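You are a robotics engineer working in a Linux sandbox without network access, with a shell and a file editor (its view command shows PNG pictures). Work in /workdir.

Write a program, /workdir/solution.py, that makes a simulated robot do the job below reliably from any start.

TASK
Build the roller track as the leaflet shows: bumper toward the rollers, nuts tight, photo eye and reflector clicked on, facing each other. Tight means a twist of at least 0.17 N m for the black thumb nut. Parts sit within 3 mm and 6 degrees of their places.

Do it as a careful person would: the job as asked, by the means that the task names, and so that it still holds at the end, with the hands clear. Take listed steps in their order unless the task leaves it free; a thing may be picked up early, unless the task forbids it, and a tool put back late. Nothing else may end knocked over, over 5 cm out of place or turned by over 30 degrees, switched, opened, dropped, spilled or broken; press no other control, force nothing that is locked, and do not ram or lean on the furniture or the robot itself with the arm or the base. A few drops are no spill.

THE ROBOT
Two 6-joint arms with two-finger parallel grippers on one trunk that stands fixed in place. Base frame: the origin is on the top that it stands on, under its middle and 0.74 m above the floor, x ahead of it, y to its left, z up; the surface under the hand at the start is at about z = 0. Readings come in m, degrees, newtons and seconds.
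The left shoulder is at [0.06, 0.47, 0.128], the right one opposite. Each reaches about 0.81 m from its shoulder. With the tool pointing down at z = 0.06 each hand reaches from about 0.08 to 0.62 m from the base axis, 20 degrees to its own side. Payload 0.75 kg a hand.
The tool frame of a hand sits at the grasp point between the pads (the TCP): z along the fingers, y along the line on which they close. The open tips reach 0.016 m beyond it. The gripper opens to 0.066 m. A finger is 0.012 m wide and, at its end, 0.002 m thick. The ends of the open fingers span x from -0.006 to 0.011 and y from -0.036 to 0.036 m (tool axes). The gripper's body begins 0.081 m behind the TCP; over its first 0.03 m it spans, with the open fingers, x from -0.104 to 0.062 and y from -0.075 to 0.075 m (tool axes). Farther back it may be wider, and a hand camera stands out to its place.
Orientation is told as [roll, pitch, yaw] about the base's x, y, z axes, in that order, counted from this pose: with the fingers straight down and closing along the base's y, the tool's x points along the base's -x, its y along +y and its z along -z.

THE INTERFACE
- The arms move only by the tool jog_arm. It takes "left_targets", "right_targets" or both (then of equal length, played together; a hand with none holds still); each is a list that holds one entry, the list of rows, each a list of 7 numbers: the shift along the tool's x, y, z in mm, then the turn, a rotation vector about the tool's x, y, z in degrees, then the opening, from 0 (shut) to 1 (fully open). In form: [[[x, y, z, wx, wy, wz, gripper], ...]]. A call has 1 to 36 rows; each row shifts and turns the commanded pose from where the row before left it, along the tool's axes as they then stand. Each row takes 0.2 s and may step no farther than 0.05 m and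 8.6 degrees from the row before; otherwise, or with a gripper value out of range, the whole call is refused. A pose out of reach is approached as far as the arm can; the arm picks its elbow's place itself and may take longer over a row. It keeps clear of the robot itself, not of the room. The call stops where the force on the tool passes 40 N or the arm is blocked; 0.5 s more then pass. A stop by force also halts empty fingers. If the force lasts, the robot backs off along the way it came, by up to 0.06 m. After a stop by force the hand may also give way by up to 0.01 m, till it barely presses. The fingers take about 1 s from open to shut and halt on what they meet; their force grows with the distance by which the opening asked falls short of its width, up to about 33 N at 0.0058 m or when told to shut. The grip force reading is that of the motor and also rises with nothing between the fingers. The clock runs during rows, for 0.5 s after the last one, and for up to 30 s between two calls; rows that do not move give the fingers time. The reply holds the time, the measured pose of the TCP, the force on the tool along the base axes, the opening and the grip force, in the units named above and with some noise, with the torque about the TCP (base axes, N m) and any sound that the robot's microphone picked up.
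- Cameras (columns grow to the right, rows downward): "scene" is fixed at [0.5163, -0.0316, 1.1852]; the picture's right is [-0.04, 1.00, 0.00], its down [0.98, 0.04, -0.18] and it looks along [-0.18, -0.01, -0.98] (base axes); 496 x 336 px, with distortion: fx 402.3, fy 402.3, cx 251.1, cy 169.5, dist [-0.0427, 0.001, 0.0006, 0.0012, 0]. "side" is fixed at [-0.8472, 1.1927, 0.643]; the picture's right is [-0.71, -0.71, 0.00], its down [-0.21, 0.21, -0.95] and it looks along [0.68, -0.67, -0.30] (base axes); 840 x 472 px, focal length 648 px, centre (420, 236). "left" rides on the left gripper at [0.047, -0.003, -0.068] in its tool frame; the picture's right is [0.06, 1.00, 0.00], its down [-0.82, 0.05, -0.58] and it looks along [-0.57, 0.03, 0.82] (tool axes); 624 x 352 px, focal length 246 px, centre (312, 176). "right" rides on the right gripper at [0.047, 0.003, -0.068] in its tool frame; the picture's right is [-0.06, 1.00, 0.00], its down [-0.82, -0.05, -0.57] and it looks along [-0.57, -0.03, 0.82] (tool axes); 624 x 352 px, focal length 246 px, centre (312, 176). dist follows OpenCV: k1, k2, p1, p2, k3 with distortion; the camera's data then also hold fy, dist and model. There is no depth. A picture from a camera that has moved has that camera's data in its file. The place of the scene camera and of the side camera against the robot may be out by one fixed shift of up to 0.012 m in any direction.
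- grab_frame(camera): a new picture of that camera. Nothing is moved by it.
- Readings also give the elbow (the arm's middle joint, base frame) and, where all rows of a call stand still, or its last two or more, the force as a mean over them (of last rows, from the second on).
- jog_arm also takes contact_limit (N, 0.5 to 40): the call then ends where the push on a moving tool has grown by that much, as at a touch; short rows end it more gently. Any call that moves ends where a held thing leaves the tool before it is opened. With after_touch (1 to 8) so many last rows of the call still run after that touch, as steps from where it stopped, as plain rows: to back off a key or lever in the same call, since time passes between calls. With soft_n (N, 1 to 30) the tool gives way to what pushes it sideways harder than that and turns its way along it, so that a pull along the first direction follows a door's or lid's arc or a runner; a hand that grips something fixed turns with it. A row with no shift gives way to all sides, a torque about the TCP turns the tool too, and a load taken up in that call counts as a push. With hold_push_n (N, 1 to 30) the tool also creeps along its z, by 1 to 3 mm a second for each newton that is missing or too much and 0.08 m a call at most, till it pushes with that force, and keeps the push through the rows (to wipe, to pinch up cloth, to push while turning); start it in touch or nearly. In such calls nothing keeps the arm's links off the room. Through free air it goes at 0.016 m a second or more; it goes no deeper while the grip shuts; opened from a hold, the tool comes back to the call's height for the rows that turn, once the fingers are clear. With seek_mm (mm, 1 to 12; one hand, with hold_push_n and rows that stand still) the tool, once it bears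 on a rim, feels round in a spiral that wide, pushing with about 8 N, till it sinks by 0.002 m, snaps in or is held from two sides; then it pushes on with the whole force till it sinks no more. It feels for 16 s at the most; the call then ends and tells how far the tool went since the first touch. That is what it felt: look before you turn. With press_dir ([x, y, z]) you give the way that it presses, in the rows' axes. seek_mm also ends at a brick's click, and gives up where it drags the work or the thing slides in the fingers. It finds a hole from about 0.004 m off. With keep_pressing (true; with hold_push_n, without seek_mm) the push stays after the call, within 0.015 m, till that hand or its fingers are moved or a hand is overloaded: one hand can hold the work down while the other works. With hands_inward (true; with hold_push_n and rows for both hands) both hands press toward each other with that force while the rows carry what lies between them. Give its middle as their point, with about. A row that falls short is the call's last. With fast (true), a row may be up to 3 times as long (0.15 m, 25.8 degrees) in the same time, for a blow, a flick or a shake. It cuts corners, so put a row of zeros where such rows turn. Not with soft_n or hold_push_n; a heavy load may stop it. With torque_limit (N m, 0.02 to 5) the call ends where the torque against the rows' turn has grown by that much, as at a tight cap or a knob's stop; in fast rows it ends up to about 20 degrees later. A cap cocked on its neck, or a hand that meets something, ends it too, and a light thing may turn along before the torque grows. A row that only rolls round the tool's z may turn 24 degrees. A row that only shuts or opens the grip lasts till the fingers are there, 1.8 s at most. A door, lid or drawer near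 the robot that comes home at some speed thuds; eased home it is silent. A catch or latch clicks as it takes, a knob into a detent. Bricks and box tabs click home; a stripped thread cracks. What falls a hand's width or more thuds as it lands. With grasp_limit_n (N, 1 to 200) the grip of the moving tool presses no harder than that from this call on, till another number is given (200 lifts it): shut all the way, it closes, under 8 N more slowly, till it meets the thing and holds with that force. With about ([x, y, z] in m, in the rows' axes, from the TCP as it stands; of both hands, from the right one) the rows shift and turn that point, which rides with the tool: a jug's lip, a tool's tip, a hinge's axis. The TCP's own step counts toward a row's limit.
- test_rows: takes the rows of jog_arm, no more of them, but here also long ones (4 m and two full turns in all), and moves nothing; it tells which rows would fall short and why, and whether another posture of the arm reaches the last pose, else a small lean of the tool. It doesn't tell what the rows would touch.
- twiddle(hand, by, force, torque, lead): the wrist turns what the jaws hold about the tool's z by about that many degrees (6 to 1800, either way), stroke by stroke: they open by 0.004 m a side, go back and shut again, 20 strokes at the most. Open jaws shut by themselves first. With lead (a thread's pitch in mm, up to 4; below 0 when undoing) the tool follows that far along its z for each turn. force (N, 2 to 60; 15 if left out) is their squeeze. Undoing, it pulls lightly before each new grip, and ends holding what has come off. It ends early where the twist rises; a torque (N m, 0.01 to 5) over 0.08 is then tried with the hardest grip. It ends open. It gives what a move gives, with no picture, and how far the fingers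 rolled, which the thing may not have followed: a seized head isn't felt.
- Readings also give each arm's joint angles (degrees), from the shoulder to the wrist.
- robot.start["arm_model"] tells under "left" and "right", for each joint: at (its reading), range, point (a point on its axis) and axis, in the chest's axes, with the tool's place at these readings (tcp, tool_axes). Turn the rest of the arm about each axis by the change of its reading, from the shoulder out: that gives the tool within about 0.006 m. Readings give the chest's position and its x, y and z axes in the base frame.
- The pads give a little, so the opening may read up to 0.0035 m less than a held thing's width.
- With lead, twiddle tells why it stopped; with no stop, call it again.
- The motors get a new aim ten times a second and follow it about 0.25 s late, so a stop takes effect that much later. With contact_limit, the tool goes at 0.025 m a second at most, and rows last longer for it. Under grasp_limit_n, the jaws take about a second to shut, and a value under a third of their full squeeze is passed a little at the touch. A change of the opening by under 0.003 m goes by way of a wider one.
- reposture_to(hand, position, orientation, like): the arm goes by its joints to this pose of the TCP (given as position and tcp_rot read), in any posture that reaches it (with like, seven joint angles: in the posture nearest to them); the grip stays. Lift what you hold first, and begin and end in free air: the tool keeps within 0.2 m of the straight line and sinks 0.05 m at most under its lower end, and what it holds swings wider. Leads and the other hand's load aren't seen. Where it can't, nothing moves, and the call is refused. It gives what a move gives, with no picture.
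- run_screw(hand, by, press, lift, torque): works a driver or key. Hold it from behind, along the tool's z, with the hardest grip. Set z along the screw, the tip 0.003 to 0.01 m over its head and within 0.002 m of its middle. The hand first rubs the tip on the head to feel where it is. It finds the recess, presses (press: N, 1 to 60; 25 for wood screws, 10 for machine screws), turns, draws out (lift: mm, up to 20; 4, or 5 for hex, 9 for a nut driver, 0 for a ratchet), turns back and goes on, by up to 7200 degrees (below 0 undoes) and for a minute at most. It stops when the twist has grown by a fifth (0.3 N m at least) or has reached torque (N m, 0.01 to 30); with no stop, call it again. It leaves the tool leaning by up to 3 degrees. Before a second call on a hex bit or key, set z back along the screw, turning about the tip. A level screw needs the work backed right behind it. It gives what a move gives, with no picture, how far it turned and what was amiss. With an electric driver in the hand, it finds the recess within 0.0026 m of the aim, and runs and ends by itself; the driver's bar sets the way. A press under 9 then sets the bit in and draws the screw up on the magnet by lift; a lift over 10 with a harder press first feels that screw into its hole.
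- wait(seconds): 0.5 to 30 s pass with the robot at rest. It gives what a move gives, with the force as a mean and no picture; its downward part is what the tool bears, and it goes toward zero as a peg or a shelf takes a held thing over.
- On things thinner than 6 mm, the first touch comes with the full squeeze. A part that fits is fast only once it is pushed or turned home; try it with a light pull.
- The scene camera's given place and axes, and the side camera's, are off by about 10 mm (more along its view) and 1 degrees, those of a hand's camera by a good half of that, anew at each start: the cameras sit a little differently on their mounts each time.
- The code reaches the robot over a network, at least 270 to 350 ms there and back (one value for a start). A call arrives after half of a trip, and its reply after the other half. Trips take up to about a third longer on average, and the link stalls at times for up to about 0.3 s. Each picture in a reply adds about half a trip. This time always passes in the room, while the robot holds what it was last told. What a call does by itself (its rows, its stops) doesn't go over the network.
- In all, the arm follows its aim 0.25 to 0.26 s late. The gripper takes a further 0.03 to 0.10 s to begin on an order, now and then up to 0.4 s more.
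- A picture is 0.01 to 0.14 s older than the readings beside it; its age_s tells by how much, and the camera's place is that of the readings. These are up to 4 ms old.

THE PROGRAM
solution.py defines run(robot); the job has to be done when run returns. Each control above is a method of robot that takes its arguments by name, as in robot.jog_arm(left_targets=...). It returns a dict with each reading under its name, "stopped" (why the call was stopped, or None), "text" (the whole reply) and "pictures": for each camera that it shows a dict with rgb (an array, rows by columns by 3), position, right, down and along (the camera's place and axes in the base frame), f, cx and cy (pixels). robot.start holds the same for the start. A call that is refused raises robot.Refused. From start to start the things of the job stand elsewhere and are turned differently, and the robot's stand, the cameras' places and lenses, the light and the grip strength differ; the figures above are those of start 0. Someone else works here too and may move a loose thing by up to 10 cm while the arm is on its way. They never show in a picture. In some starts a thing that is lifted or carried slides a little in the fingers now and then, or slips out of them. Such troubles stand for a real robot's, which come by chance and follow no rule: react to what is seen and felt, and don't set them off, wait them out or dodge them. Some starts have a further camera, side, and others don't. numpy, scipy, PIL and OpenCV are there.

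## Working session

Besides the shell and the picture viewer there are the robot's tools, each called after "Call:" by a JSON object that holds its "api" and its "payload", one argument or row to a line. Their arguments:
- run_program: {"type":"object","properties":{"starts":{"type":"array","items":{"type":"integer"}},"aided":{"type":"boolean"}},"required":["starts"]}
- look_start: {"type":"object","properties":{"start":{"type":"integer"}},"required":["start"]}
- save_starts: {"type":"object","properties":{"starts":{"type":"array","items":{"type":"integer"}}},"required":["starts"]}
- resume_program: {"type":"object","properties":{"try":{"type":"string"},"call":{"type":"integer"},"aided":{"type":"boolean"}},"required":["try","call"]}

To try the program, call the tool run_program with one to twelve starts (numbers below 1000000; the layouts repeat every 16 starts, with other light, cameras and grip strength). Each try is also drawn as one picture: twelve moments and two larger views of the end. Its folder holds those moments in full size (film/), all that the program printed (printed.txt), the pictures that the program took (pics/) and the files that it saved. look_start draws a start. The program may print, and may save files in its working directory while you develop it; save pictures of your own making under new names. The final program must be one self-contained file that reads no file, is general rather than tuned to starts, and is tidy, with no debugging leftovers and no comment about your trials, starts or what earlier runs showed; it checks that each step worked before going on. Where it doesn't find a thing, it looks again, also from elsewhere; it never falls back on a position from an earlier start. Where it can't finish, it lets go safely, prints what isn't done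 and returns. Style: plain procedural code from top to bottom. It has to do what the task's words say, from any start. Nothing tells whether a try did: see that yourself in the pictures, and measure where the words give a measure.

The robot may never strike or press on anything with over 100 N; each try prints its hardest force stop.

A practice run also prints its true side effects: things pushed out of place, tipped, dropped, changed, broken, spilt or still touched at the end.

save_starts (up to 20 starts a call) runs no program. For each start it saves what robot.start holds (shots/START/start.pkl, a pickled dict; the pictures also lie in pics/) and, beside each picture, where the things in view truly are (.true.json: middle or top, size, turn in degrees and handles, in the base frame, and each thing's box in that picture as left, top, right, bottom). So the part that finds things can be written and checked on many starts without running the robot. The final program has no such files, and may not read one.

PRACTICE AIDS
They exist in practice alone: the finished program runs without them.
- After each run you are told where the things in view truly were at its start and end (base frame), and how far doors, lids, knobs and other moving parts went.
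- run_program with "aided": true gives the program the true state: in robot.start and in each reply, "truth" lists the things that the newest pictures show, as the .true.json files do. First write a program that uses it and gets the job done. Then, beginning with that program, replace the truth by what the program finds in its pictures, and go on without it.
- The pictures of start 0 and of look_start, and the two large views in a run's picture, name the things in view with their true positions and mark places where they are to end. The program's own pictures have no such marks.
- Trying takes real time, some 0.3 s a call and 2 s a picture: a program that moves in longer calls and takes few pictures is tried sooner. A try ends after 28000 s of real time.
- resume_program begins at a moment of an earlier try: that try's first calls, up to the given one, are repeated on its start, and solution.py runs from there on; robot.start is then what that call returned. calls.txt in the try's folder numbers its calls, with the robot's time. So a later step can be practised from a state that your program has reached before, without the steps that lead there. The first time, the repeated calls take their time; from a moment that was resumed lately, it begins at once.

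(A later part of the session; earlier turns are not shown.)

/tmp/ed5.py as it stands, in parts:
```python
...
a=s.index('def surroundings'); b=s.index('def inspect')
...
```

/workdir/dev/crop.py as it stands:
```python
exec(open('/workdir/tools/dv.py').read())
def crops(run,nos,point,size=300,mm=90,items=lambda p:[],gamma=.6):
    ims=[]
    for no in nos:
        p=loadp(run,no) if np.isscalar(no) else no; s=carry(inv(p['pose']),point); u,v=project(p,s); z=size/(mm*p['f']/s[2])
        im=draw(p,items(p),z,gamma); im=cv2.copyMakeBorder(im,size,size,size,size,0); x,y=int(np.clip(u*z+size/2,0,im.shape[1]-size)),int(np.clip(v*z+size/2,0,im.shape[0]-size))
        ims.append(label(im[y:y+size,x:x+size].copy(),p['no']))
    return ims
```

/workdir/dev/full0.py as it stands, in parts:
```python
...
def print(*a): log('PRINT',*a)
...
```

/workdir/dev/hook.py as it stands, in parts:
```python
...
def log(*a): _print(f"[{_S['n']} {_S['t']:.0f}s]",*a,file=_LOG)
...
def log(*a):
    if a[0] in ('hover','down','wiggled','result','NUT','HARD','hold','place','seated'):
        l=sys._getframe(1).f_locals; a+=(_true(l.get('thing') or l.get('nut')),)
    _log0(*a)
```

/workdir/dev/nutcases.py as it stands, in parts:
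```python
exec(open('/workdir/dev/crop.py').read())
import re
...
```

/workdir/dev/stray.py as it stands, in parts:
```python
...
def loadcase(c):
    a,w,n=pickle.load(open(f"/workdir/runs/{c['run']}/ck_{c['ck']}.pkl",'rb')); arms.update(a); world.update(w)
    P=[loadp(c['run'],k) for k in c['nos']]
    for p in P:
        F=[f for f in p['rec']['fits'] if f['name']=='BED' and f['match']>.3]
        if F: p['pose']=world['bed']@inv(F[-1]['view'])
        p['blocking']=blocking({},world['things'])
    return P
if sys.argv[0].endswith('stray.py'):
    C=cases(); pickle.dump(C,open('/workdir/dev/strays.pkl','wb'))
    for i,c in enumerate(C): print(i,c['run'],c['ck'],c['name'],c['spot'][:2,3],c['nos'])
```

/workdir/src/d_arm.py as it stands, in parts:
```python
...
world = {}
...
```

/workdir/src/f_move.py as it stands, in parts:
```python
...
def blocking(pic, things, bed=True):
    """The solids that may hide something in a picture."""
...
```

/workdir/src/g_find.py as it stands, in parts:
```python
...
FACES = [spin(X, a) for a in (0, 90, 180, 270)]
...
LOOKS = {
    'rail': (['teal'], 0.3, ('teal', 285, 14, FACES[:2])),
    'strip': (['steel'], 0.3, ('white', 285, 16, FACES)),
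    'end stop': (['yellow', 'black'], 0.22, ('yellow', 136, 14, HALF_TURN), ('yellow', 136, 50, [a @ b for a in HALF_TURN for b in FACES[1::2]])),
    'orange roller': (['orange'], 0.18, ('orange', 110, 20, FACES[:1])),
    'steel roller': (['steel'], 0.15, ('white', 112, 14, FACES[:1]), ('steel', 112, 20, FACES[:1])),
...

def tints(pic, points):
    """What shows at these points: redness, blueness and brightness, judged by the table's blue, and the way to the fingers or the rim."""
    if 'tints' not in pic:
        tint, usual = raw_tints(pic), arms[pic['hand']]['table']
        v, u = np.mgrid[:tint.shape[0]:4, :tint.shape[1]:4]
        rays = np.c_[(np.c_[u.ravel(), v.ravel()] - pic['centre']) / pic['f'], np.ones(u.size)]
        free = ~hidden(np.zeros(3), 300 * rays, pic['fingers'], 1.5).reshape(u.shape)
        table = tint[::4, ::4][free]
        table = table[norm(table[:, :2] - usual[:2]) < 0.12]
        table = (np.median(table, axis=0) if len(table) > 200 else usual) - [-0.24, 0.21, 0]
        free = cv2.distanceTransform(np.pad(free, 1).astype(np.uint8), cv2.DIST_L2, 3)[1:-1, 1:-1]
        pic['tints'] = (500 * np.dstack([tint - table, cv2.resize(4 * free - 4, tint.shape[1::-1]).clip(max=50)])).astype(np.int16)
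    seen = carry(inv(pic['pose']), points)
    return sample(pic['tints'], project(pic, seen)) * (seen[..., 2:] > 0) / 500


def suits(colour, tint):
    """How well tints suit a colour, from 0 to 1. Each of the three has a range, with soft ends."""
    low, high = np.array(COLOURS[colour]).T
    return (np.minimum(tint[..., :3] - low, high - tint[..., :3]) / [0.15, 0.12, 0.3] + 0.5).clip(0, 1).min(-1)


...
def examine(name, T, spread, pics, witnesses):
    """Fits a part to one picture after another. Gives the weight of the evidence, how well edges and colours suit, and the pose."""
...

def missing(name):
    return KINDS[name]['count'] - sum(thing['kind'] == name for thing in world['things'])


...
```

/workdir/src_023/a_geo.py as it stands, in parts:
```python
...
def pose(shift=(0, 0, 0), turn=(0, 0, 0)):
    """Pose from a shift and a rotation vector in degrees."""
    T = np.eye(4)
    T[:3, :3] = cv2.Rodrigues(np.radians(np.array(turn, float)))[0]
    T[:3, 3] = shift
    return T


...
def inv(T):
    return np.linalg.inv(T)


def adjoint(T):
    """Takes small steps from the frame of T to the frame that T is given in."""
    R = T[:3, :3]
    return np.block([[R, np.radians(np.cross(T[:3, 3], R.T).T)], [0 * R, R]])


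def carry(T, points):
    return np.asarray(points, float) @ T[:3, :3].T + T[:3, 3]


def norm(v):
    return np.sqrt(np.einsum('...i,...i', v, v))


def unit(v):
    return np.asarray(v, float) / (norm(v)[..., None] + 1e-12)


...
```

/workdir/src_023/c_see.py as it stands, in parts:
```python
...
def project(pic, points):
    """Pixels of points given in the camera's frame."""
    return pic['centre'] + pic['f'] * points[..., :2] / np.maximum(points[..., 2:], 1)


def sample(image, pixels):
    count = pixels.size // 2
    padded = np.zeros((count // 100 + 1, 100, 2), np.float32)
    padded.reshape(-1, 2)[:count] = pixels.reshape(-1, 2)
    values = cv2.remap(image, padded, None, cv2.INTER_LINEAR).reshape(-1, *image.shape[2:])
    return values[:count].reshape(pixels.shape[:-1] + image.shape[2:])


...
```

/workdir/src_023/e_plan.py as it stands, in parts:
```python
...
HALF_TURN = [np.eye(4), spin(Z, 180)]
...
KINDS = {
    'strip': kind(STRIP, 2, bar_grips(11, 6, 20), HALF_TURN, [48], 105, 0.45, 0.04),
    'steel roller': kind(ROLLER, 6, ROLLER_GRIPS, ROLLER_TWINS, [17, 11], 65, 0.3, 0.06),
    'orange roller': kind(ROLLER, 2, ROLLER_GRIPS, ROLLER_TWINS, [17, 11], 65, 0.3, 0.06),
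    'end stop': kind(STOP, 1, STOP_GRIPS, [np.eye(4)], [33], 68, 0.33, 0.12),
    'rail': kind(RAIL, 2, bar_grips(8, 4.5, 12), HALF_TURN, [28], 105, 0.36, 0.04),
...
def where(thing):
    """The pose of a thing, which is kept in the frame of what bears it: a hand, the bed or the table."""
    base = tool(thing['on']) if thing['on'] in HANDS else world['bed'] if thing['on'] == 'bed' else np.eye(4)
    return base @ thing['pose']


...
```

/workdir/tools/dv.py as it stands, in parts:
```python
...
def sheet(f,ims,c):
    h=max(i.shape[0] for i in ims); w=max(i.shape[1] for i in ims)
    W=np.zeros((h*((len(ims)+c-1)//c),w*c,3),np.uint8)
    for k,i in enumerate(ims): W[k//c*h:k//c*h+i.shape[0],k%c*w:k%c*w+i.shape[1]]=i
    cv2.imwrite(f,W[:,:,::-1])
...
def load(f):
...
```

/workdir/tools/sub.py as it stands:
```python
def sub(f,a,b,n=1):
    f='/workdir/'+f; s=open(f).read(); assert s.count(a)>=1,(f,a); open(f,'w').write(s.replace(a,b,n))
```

View /workdir/v/a.png

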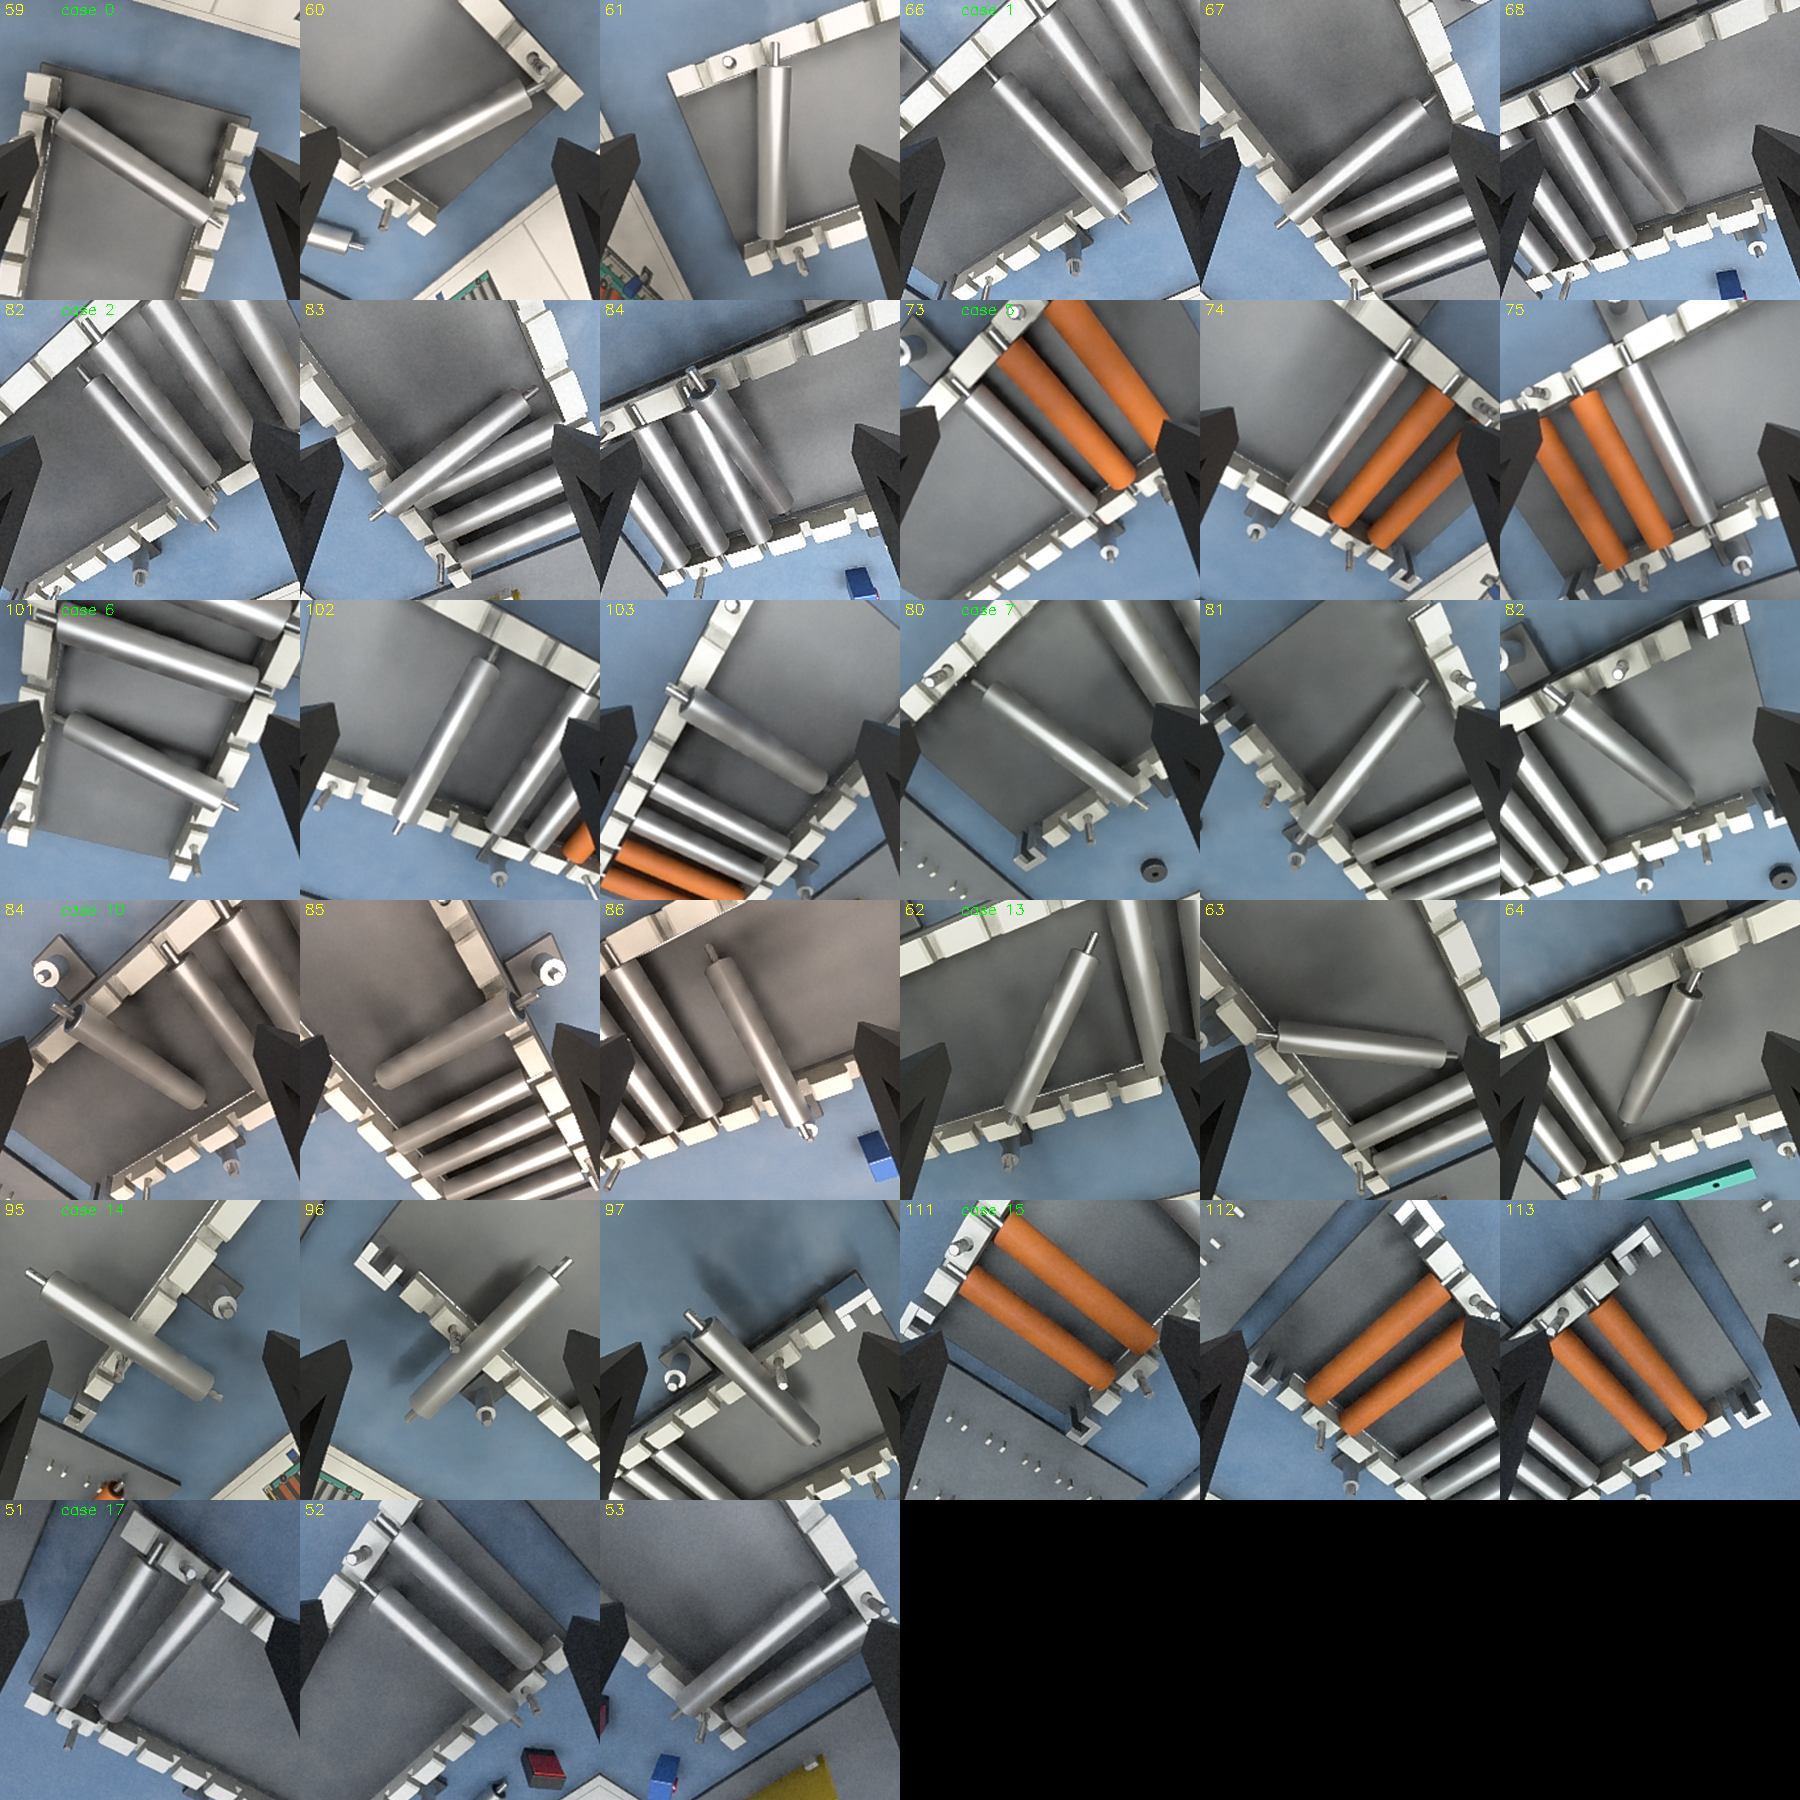

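```bash
cd /workdir && cat > dev/tmp.py <<'E'
exec(open('/workdir/dev/stray.py').read()); exec(open('/workdir/dev/crop.py').read().split('\n',1)[1])
C=pickle.load(open('dev/strays.pkl','rb')); ims=[]
for i,c in enumerate(C):
    if 'roller' not in c['name']:
        P=loadcase(c); r=crops(c['run'],P,c['spot'][:3,3]+30*Z,300,dict(nut=120,reflector=140,rail=330,strip=330).get(c['name'],220),gamma=.8); r+=[r[0]*0]*(3-len(r)); cv2.putText(r[0],f'case {i}',(60,14),0,.5,(0,255,0),1); ims+=r
sheet('v/a.png',ims,6)
E
python dev/tmp.py
```

```text
(no output)
```

View /workdir/v/a.png

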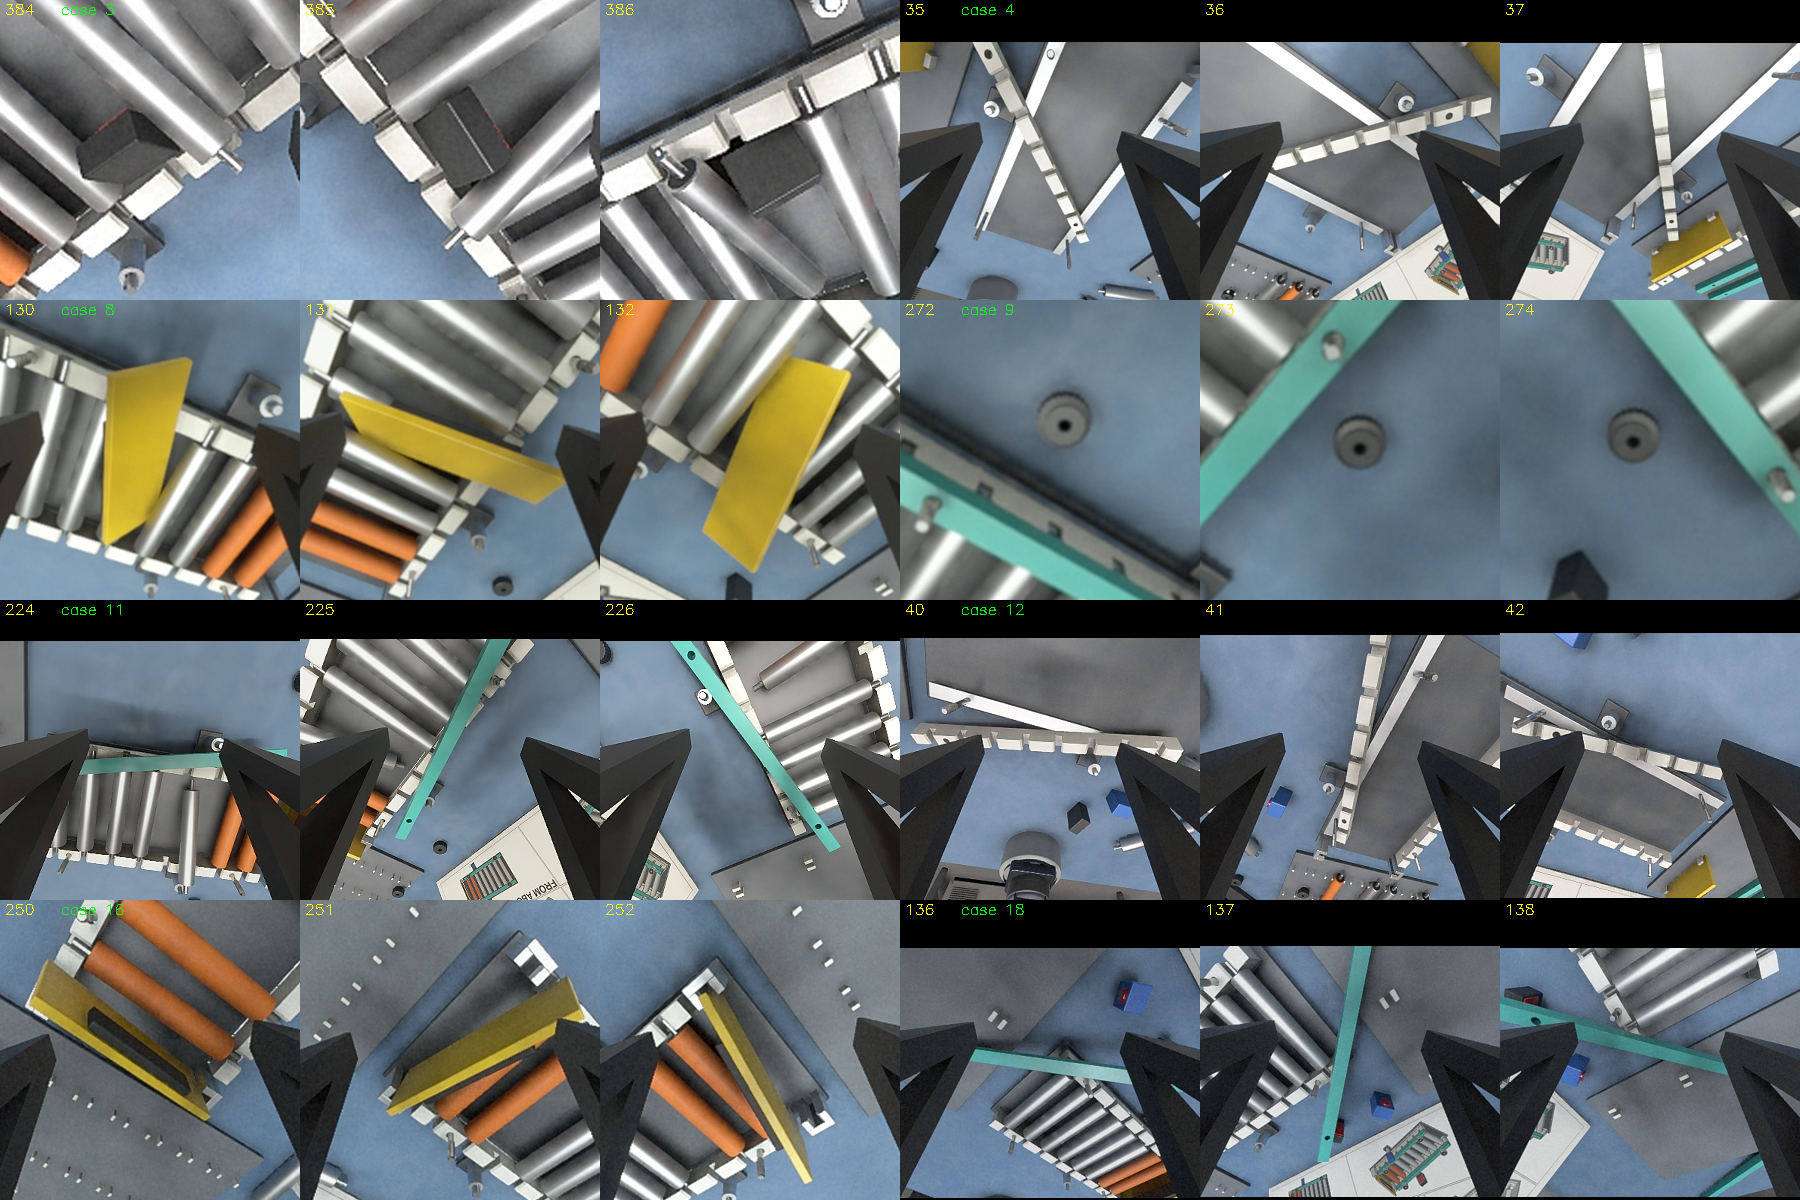

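```bash
cd /workdir && python - <<'E'
import glob,re
for d in sorted(glob.glob('runs/02[123]_start*')):
    L=open(d+'/log.txt').read().split('\n'); out=[]; drop=-99; closed=0; n=0
    for l in L:
        if not l.startswith('['): continue
        t=int(l.split()[1][:-2])
        if 'DROP ' in l: drop=t
        if '] closed' in l: closed=t; n+=1
        if 'slipped out' in l and 'PRINT' in l and t-drop>6: out.append(f"{l.split('the ')[-2].split(' slipped')[0]}@{t}(+{t-closed})")
        if 'is not where it was' in l and 'PRINT' in l: out.append('['+l.split('the ')[-1].split(' is')[0]+f' gone@{t}]')
    print(d[5:],n,*out)
E
```

```text
021_start54 15 [nut gone@885]
021_start56 2
021_start58 15 steel roller@492(+2)
021_start59 23 [strip gone@184] [bed gone@534] [bed gone@596] [bed gone@674] [bed gone@717]
021_start62 11 steel roller@308(+5)
021_start66 24 [nut gone@972] [nut gone@1005]
022_start80 22
022_start81 19
022_start82 25
022_start83 21 end stop@602(+3)
022_start84 22
022_start85 20
022_start86 24 steel roller@366(+7) steel roller@532(+4) [steel roller gone@808] [photo eye gone@2380] [reflector gone@2464] [reflector gone@2515] [reflector gone@2647] [reflector gone@2714] [reflector gone@2787]
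022_start92 23 orange roller@337(+4)
022_start93 20
022_start95 21
023_start34 26 steel roller@727(+2) steel roller@768(+2) steel roller@942(+5) [orange roller gone@1023]
023_start68 26 [steel roller gone@1091] [reflector gone@3288] [reflector gone@3506]
023_start70 21
023_start87 26 [steel roller gone@657]
023_start88 18 strip@179(+3) [steel roller gone@671]
023_start89 3 [strip gone@446] [strip gone@562] [strip gone@816]
023_start90 26 steel roller@271(+2) [steel roller gone@644] [steel roller gone@1191] [orange roller gone@1724]
023_start91 13 [orange roller gone@1952] end stop@2067(+2)
023_start94 26 [reflector gone@2386]
```

```bash
cd /workdir && python - <<'E'
exec(open('tools/sub.py').read())
sub('src/g_find.py','''def missing(name):''','''def hue(name, pic):
    """How much each pixel looks like a long part, from -1 to 1. It is 0 on the fingers and on known things that look alike."""
    tint, colour = tint_picture(pic) / np.float32(500), LOOKS[name][2][0]
    value = suits(colour, tint)
    if colour == 'white':
        disc = cv2.getStructuringElement(cv2.MORPH_ELLIPSE, (37, 37) if name == 'strip' else (17, 17))
        value = suits('steel', tint * [1, 1, 0, 0]) * (cv2.morphologyEx(tint[..., 2].copy(), cv2.MORPH_TOPHAT, disc) / 0.3).clip(0, 1)
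    value = cv2.GaussianBlur((2 * value - 1).astype(np.float32), (0, 0), 1.5)
    alike = blocking({}, [thing for thing in world['things'] if LOOKS[thing['kind']][2][0] == colour], colour == 'white')
    known = np.zeros(value.shape, np.uint8)
    for corners, _ in alike:
        seen = carry(inv(pic['pose']), corners)
        if seen[:, 2].min() > 20 and corners[:, 2].max() > 12:
            cv2.fillConvexPoly(known, cv2.convexHull(project(pic, seen).round().astype(np.int32)), 1)
    return np.where(cv2.dilate(known, np.ones((3, 3))), np.minimum(value, 0), value) * (tint[..., 3] > 0)


def trace(name, spot, pics):
    """Finds a long part near a spot, however it lies or leans, by the pose that best fills its colour in the pictures. Gives how well, and the pose."""
    its, dice = KINDS[name], np.random.default_rng(0)
    hull = ConvexHull((its['cloud'] - its['middle']) * ((0.85, 0.3, 0.3) if name == 'steel roller' else 1))
    a, b, c = hull.points[hull.simplices].transpose(1, 0, 2)
    areas = norm(np.cross(b - a, c - a))
    faces = dice.choice(len(areas), 200, p=areas / areas.sum())
    points = np.einsum('nk,knj->nj', dice.dirichlet((1, 1, 1), 200), [a[faces], b[faces], c[faces]])
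    wide = np.array([14, 10, 16, 60, 1300 / its['size'][0], 8])
    ways, hues = dice.normal(size=(3000, 6)) * wide + [0, 0, 40, 0, 0, 0], [hue(name, pic) for pic in pics]
    for share in 0.5 * 0.78 ** np.arange(13):
        poses = np.tile(np.eye(4), (len(ways), 1, 1))
        poses[:, :3] = np.dstack([Rotation.from_euler('xyz', ways[:, 3:], degrees=True).as_matrix(), ways[:, :3]])
        scores = 0
        for pic, image in zip(pics, hues):
            views = inv(pic['pose']) @ spot @ poses
            turns = views[:, :3, :3].transpose(0, 2, 1)
            seen = points @ turns + views[:, None, :3, 3]
            facing = -(hull.equations[faces, :3] @ turns * unit(seen)).sum(-1)
            scores = scores + 4 * (facing.clip(0) * sample(image, project(pic, seen))).mean(1) / len(pics)
        order = np.argsort(-scores)
        ways = np.vstack([ways[order[:80]], np.repeat(ways[order[:80]], 7, 0) + dice.normal(size=(560, 6)) * wide * share * dice.random((560, 6)).round()])
    return scores[order[0]], spot @ poses[order[0]] @ pose(-its['middle'])


def missing(name):''')
sub('src/g_find.py','''def tints(pic, points):
    """What shows at these points: redness, blueness and brightness, judged by the table's blue, and the way to the fingers or the rim."""
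''','''def tint_picture(pic):
    """For each pixel, times 500: redness, blueness and brightness, judged by the table's blue, and the way to the fingers or the rim."""
''')
sub('src/g_find.py','''.clip(max=50)])).astype(np.int16)
    seen = carry(inv(pic['pose']), points)
    return sample(pic['tints'], project(pic, seen))''','''.clip(max=50)])).astype(np.int16)
    return pic['tints']


def tints(pic, points):
    seen = carry(inv(pic['pose']), points)
    return sample(tint_picture(pic), project(pic, seen))''')
E
cat > dev/tmp.py <<'E'
exec(open('/workdir/dev/stray.py').read()); exec(open('/workdir/dev/crop.py').read().split('\n',1)[1])
C=pickle.load(open('dev/strays.pkl','rb')); ims=[]
for i,c in enumerate(C):
    n=c['name']
    if not KINDS[n]['small']:
        P=loadcase(c); t=time.process_time(); s,T=trace(n,c['spot'],P); its=KINDS[n]
        print(i,n,f'{s:.2f} {time.process_time()-t:.1f}s',carry(inv(world['bed'])@T,its['middle']),T[2,:3])
        r=crops(c['run'],P[:3],carry(T,its['middle']),250,dict(rail=330,strip=330).get(n,180),lambda p:[(its['shape'],T)],gamma=.8); r+=[r[0]*0]*(3-len(r)); cv2.putText(r[0],f'case {i}',(60,14),0,.5,(0,255,0),1); ims+=r
sheet('v/a.png',ims,9)
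E
python dev/tmp.py
```

```text
0 steel roller 1.02 0.5s [-97.73   6.18  40.16] [-0.07 -0.56 -0.82]
1 steel roller 1.00 0.5s [-10.18  -6.48  33.72] [ 0.26 -0.78 -0.57]
2 steel roller 0.88 0.6s [-31.24 -10.41  32.31] [ 0.21 -0.31 -0.93]
4 strip 0.63 0.6s [23.31 40.29 26.09] [-0.12  0.99  0.07]
5 steel roller 1.15 0.5s [51.19 -4.3  32.68] [-0.01 -0.77 -0.64]
6 steel roller 0.96 0.5s [-48.5   -5.6   36.48] [-0.26 -0.4  -0.88]
7 steel roller 0.33 0.5s [86.12  6.91 38.54] [0.27 0.89 0.38]
8 end stop 1.06 0.5s [-22.47  27.72  48.86] [ 0.21 -0.7   0.68]
10 steel roller 0.70 0.5s [ 36.07 -12.19  38.53] [-0.3  -0.57 -0.76]
11 rail 0.90 0.5s [-26.25  67.01  42.65] [ 0.03  0.92 -0.4 ]
12 strip 0.55 0.5s [-28.71 -85.31  18.75] [-0.15  0.98  0.14]
13 steel roller 1.12 0.5s [-23.68   9.29  33.68] [-0.13 -0.7  -0.7 ]
14 steel roller 0.86 0.5s [86.86 53.83 50.59] [ 0.07 -0.99 -0.1 ]
15 orange roller 0.97 0.4s [122.58   1.46  26.19] [-0.08 -0.2  -0.98]
16 end stop 0.53 0.4s [149.83  -2.12  50.12] [-0.23  0.1   0.97]
17 steel roller 1.01 0.5s [-87.6  -14.12  41.02] [ 0.11  0.11 -0.99]
18 rail 0.85 0.5s [-152.24   51.44   41.89] [-0.16  0.96 -0.22]
```

View /workdir/v/a.png

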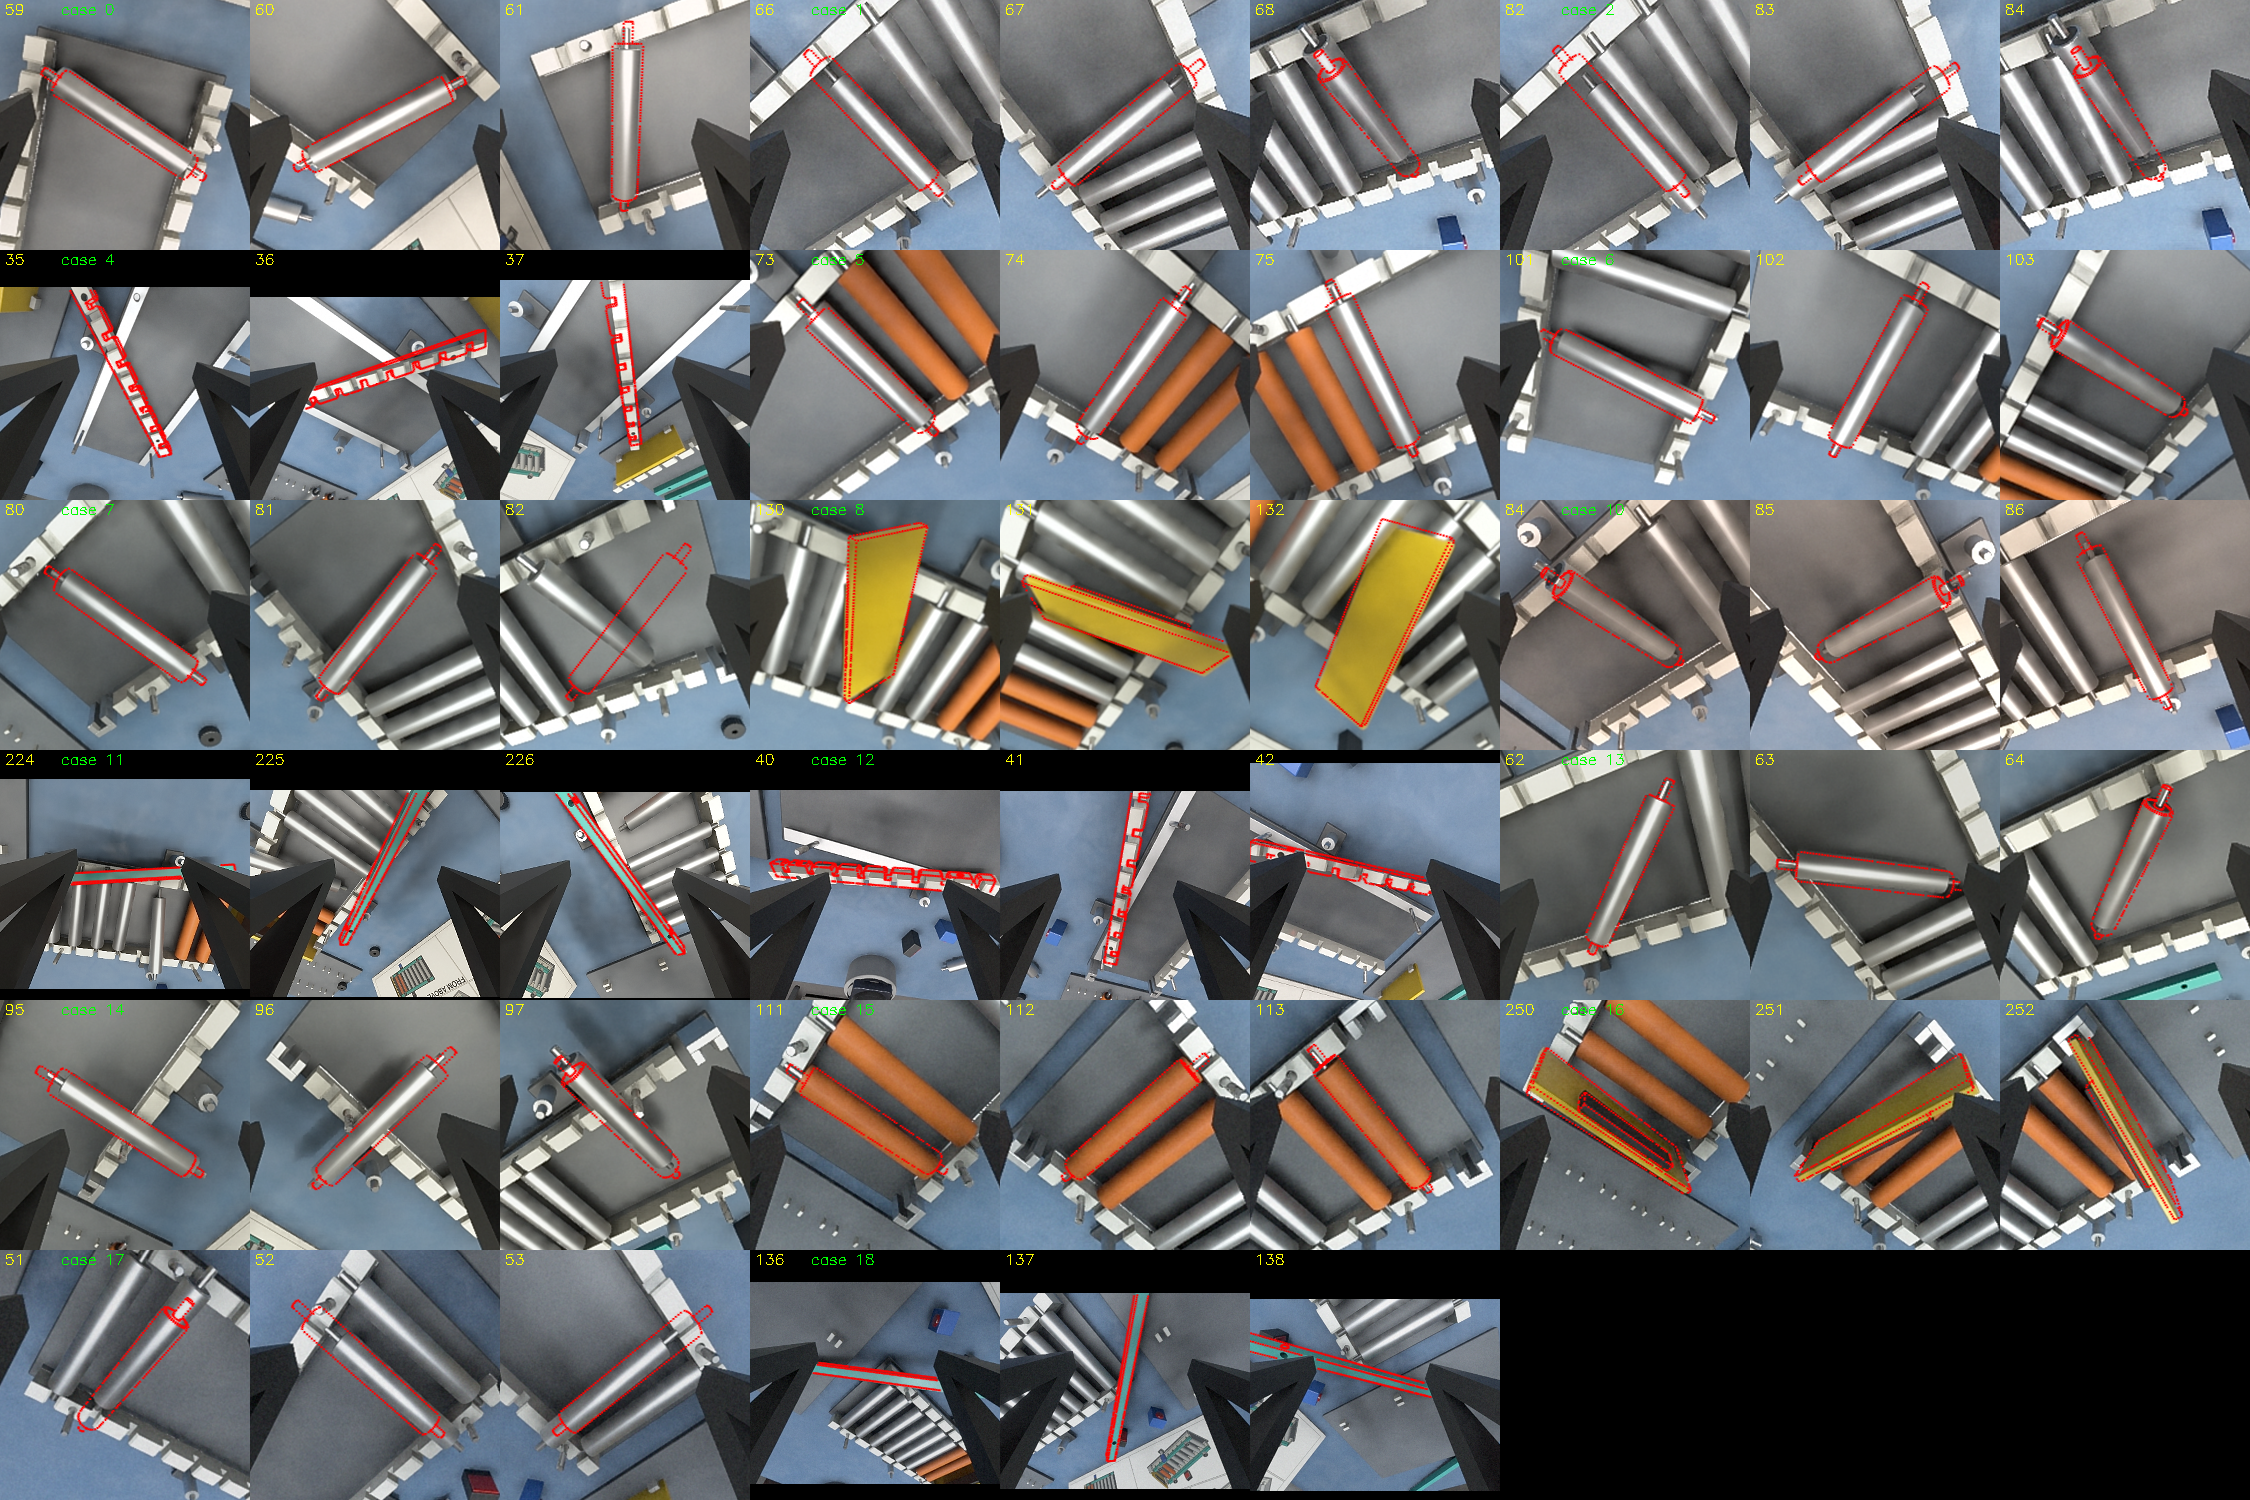

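```bash
cd /workdir && python - <<'E'
exec(open('tools/sub.py').read())
sub('src/g_find.py',"((0.85, 0.3, 0.3) if name == 'steel roller' else 1)","((1, 0.3, 0.3) if name == 'steel roller' else 1)")
sub('src/g_find.py','''    return scores[order[0]], spot @ poses[order[0]] @ pose(-its['middle'])
''','''    guesses = [spot @ poses[order[0]] @ turn @ pose(-its['middle']) for turn in LOOKS[name][-1][-1]]
    fits = [examine(name, T, adjoint(pose(its['middle'])) @ np.diag([4, 2, 2, 12, 1, 1]), pics + pics, pics) for T in guesses]
    return scores[order[0]] / 2, max(fits, key=lambda fit: fit[0])[2]
''')
E
grep -n "'end stop':" src/g_find.py; cat > dev/tmp.py <<'E'
exec(open('/workdir/dev/stray.py').read()); exec(open('/workdir/dev/crop.py').read().split('\n',1)[1])
C=pickle.load(open('dev/strays.pkl','rb')); ims=[]
for i,c in enumerate(C):
    n=c['name']
    if not KINDS[n]['small'] and (len(sys.argv)<2 or str(i) in sys.argv):
        P=loadcase(c); t=time.process_time(); s,T=trace(n,c['spot'],P); its=KINDS[n]
        print(i,n,f'{s:.2f} {time.process_time()-t:.1f}s',carry(inv(world['bed'])@T,its['middle']),T[2,:3])
        r=crops(c['run'],P[:3],carry(T,its['middle']),250,dict(rail=330,strip=330).get(n,180),lambda p:[(its['shape'],T)],gamma=.8); r+=[r[0]*0]*(3-len(r)); cv2.putText(r[0],f'case {i}',(60,14),0,.5,(0,255,0),1); ims+=r
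sheet('v/a.png',ims,9)
E
```

```text
17:    'end stop': (['yellow', 'black'], 0.22, ('yellow', 136, 14, HALF_TURN), ('yellow', 136, 50, [a @ b for a in HALF_TURN for b in FACES[1::2]])),
```

```bash
cd /workdir && python - <<'E'
exec(open('tools/sub.py').read())
sub('src/g_find.py','''    guesses = [spot @ poses[order[0]] @ turn @ pose(-its['middle']) for turn in LOOKS[name][-1][-1]]
    fits = [examine(name, T, adjoint(pose(its['middle'])) @ np.diag([4, 2, 2, 12, 1, 1]), pics + pics, pics) for T in guesses]
''','''    turns = [a @ b for a in HALF_TURN for b in FACES[::2]] if name == 'end stop' else LOOKS[name][2][-1]
    spread = adjoint(pose(centre)) @ np.diag([4, 2, 2, 4 if name == 'end stop' else 12, 1, 1])
    fits = [examine(name, spot @ poses[order[0]] @ turn @ pose(-centre), spread, pics + pics, pics) for turn in turns]
''')
sub('src/g_find.py','''    its, dice = KINDS[name], np.random.default_rng(0)
    hull = ConvexHull((its['cloud'] - its['middle']) *''','''    its, centre, dice = KINDS[name], KINDS[name]['middle'] * [1, 0, 1], np.random.default_rng(0)
    hull = ConvexHull((its['cloud'] - centre) *''')
E
python dev/tmp.py
```

```text
0 steel roller 0.48 0.6s [-99.82   3.14  36.3 ] [-0.08 -0.56 -0.82]
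1 steel roller 0.47 0.6s [-12.72  10.    33.42] [ 0.25 -0.76 -0.6 ]
2 steel roller 0.41 0.6s [-34.07  13.25  34.47] [ 0.28 -0.92 -0.28]
4 strip 0.32 1.1s [14.64 31.57 28.67] [-0.06 -0.01  1.  ]
5 steel roller 0.54 0.6s [51.13 -0.63 29.68] [-0.   -0.48 -0.88]
6 steel roller 0.43 0.6s [-48.43  -8.84  33.5 ] [-0.25 -0.7  -0.66]
7 steel roller 0.15 0.6s [85.28 11.08 34.79] [ 0.26 -0.31  0.91]
8 end stop 0.53 0.8s [-24.5   28.92  48.15] [ 0.25 -0.69  0.67]
10 steel roller 0.34 0.6s [ 36.57 -18.83  35.2 ] [-0.3  -0.27 -0.92]
11 rail 0.45 0.7s [-28.08  66.34  44.65] [ 0.03 -0.09 -1.  ]
12 strip 0.27 0.9s [-21.89 -84.62  24.12] [-0.09 -0.33  0.94]
13 steel roller 0.54 0.6s [-22.65  10.04  28.86] [-0.17 -0.24 -0.96]
14 steel roller 0.39 0.6s [87.17 60.5  46.11] [ 0.08 -0.98 -0.21]
15 orange roller 0.49 0.6s [122.61  -0.26  29.54] [ 0.   -0.24 -0.97]
16 end stop 0.26 0.8s [148.3   -3.44  50.61] [-0.23  0.04  0.97]
17 steel roller 0.47 0.6s [-88.3    8.95  39.07] [ 0.13 -0.31 -0.94]
18 rail 0.43 0.6s [-153.43   50.32   42.37] [-0.18 -0.15 -0.97]
```

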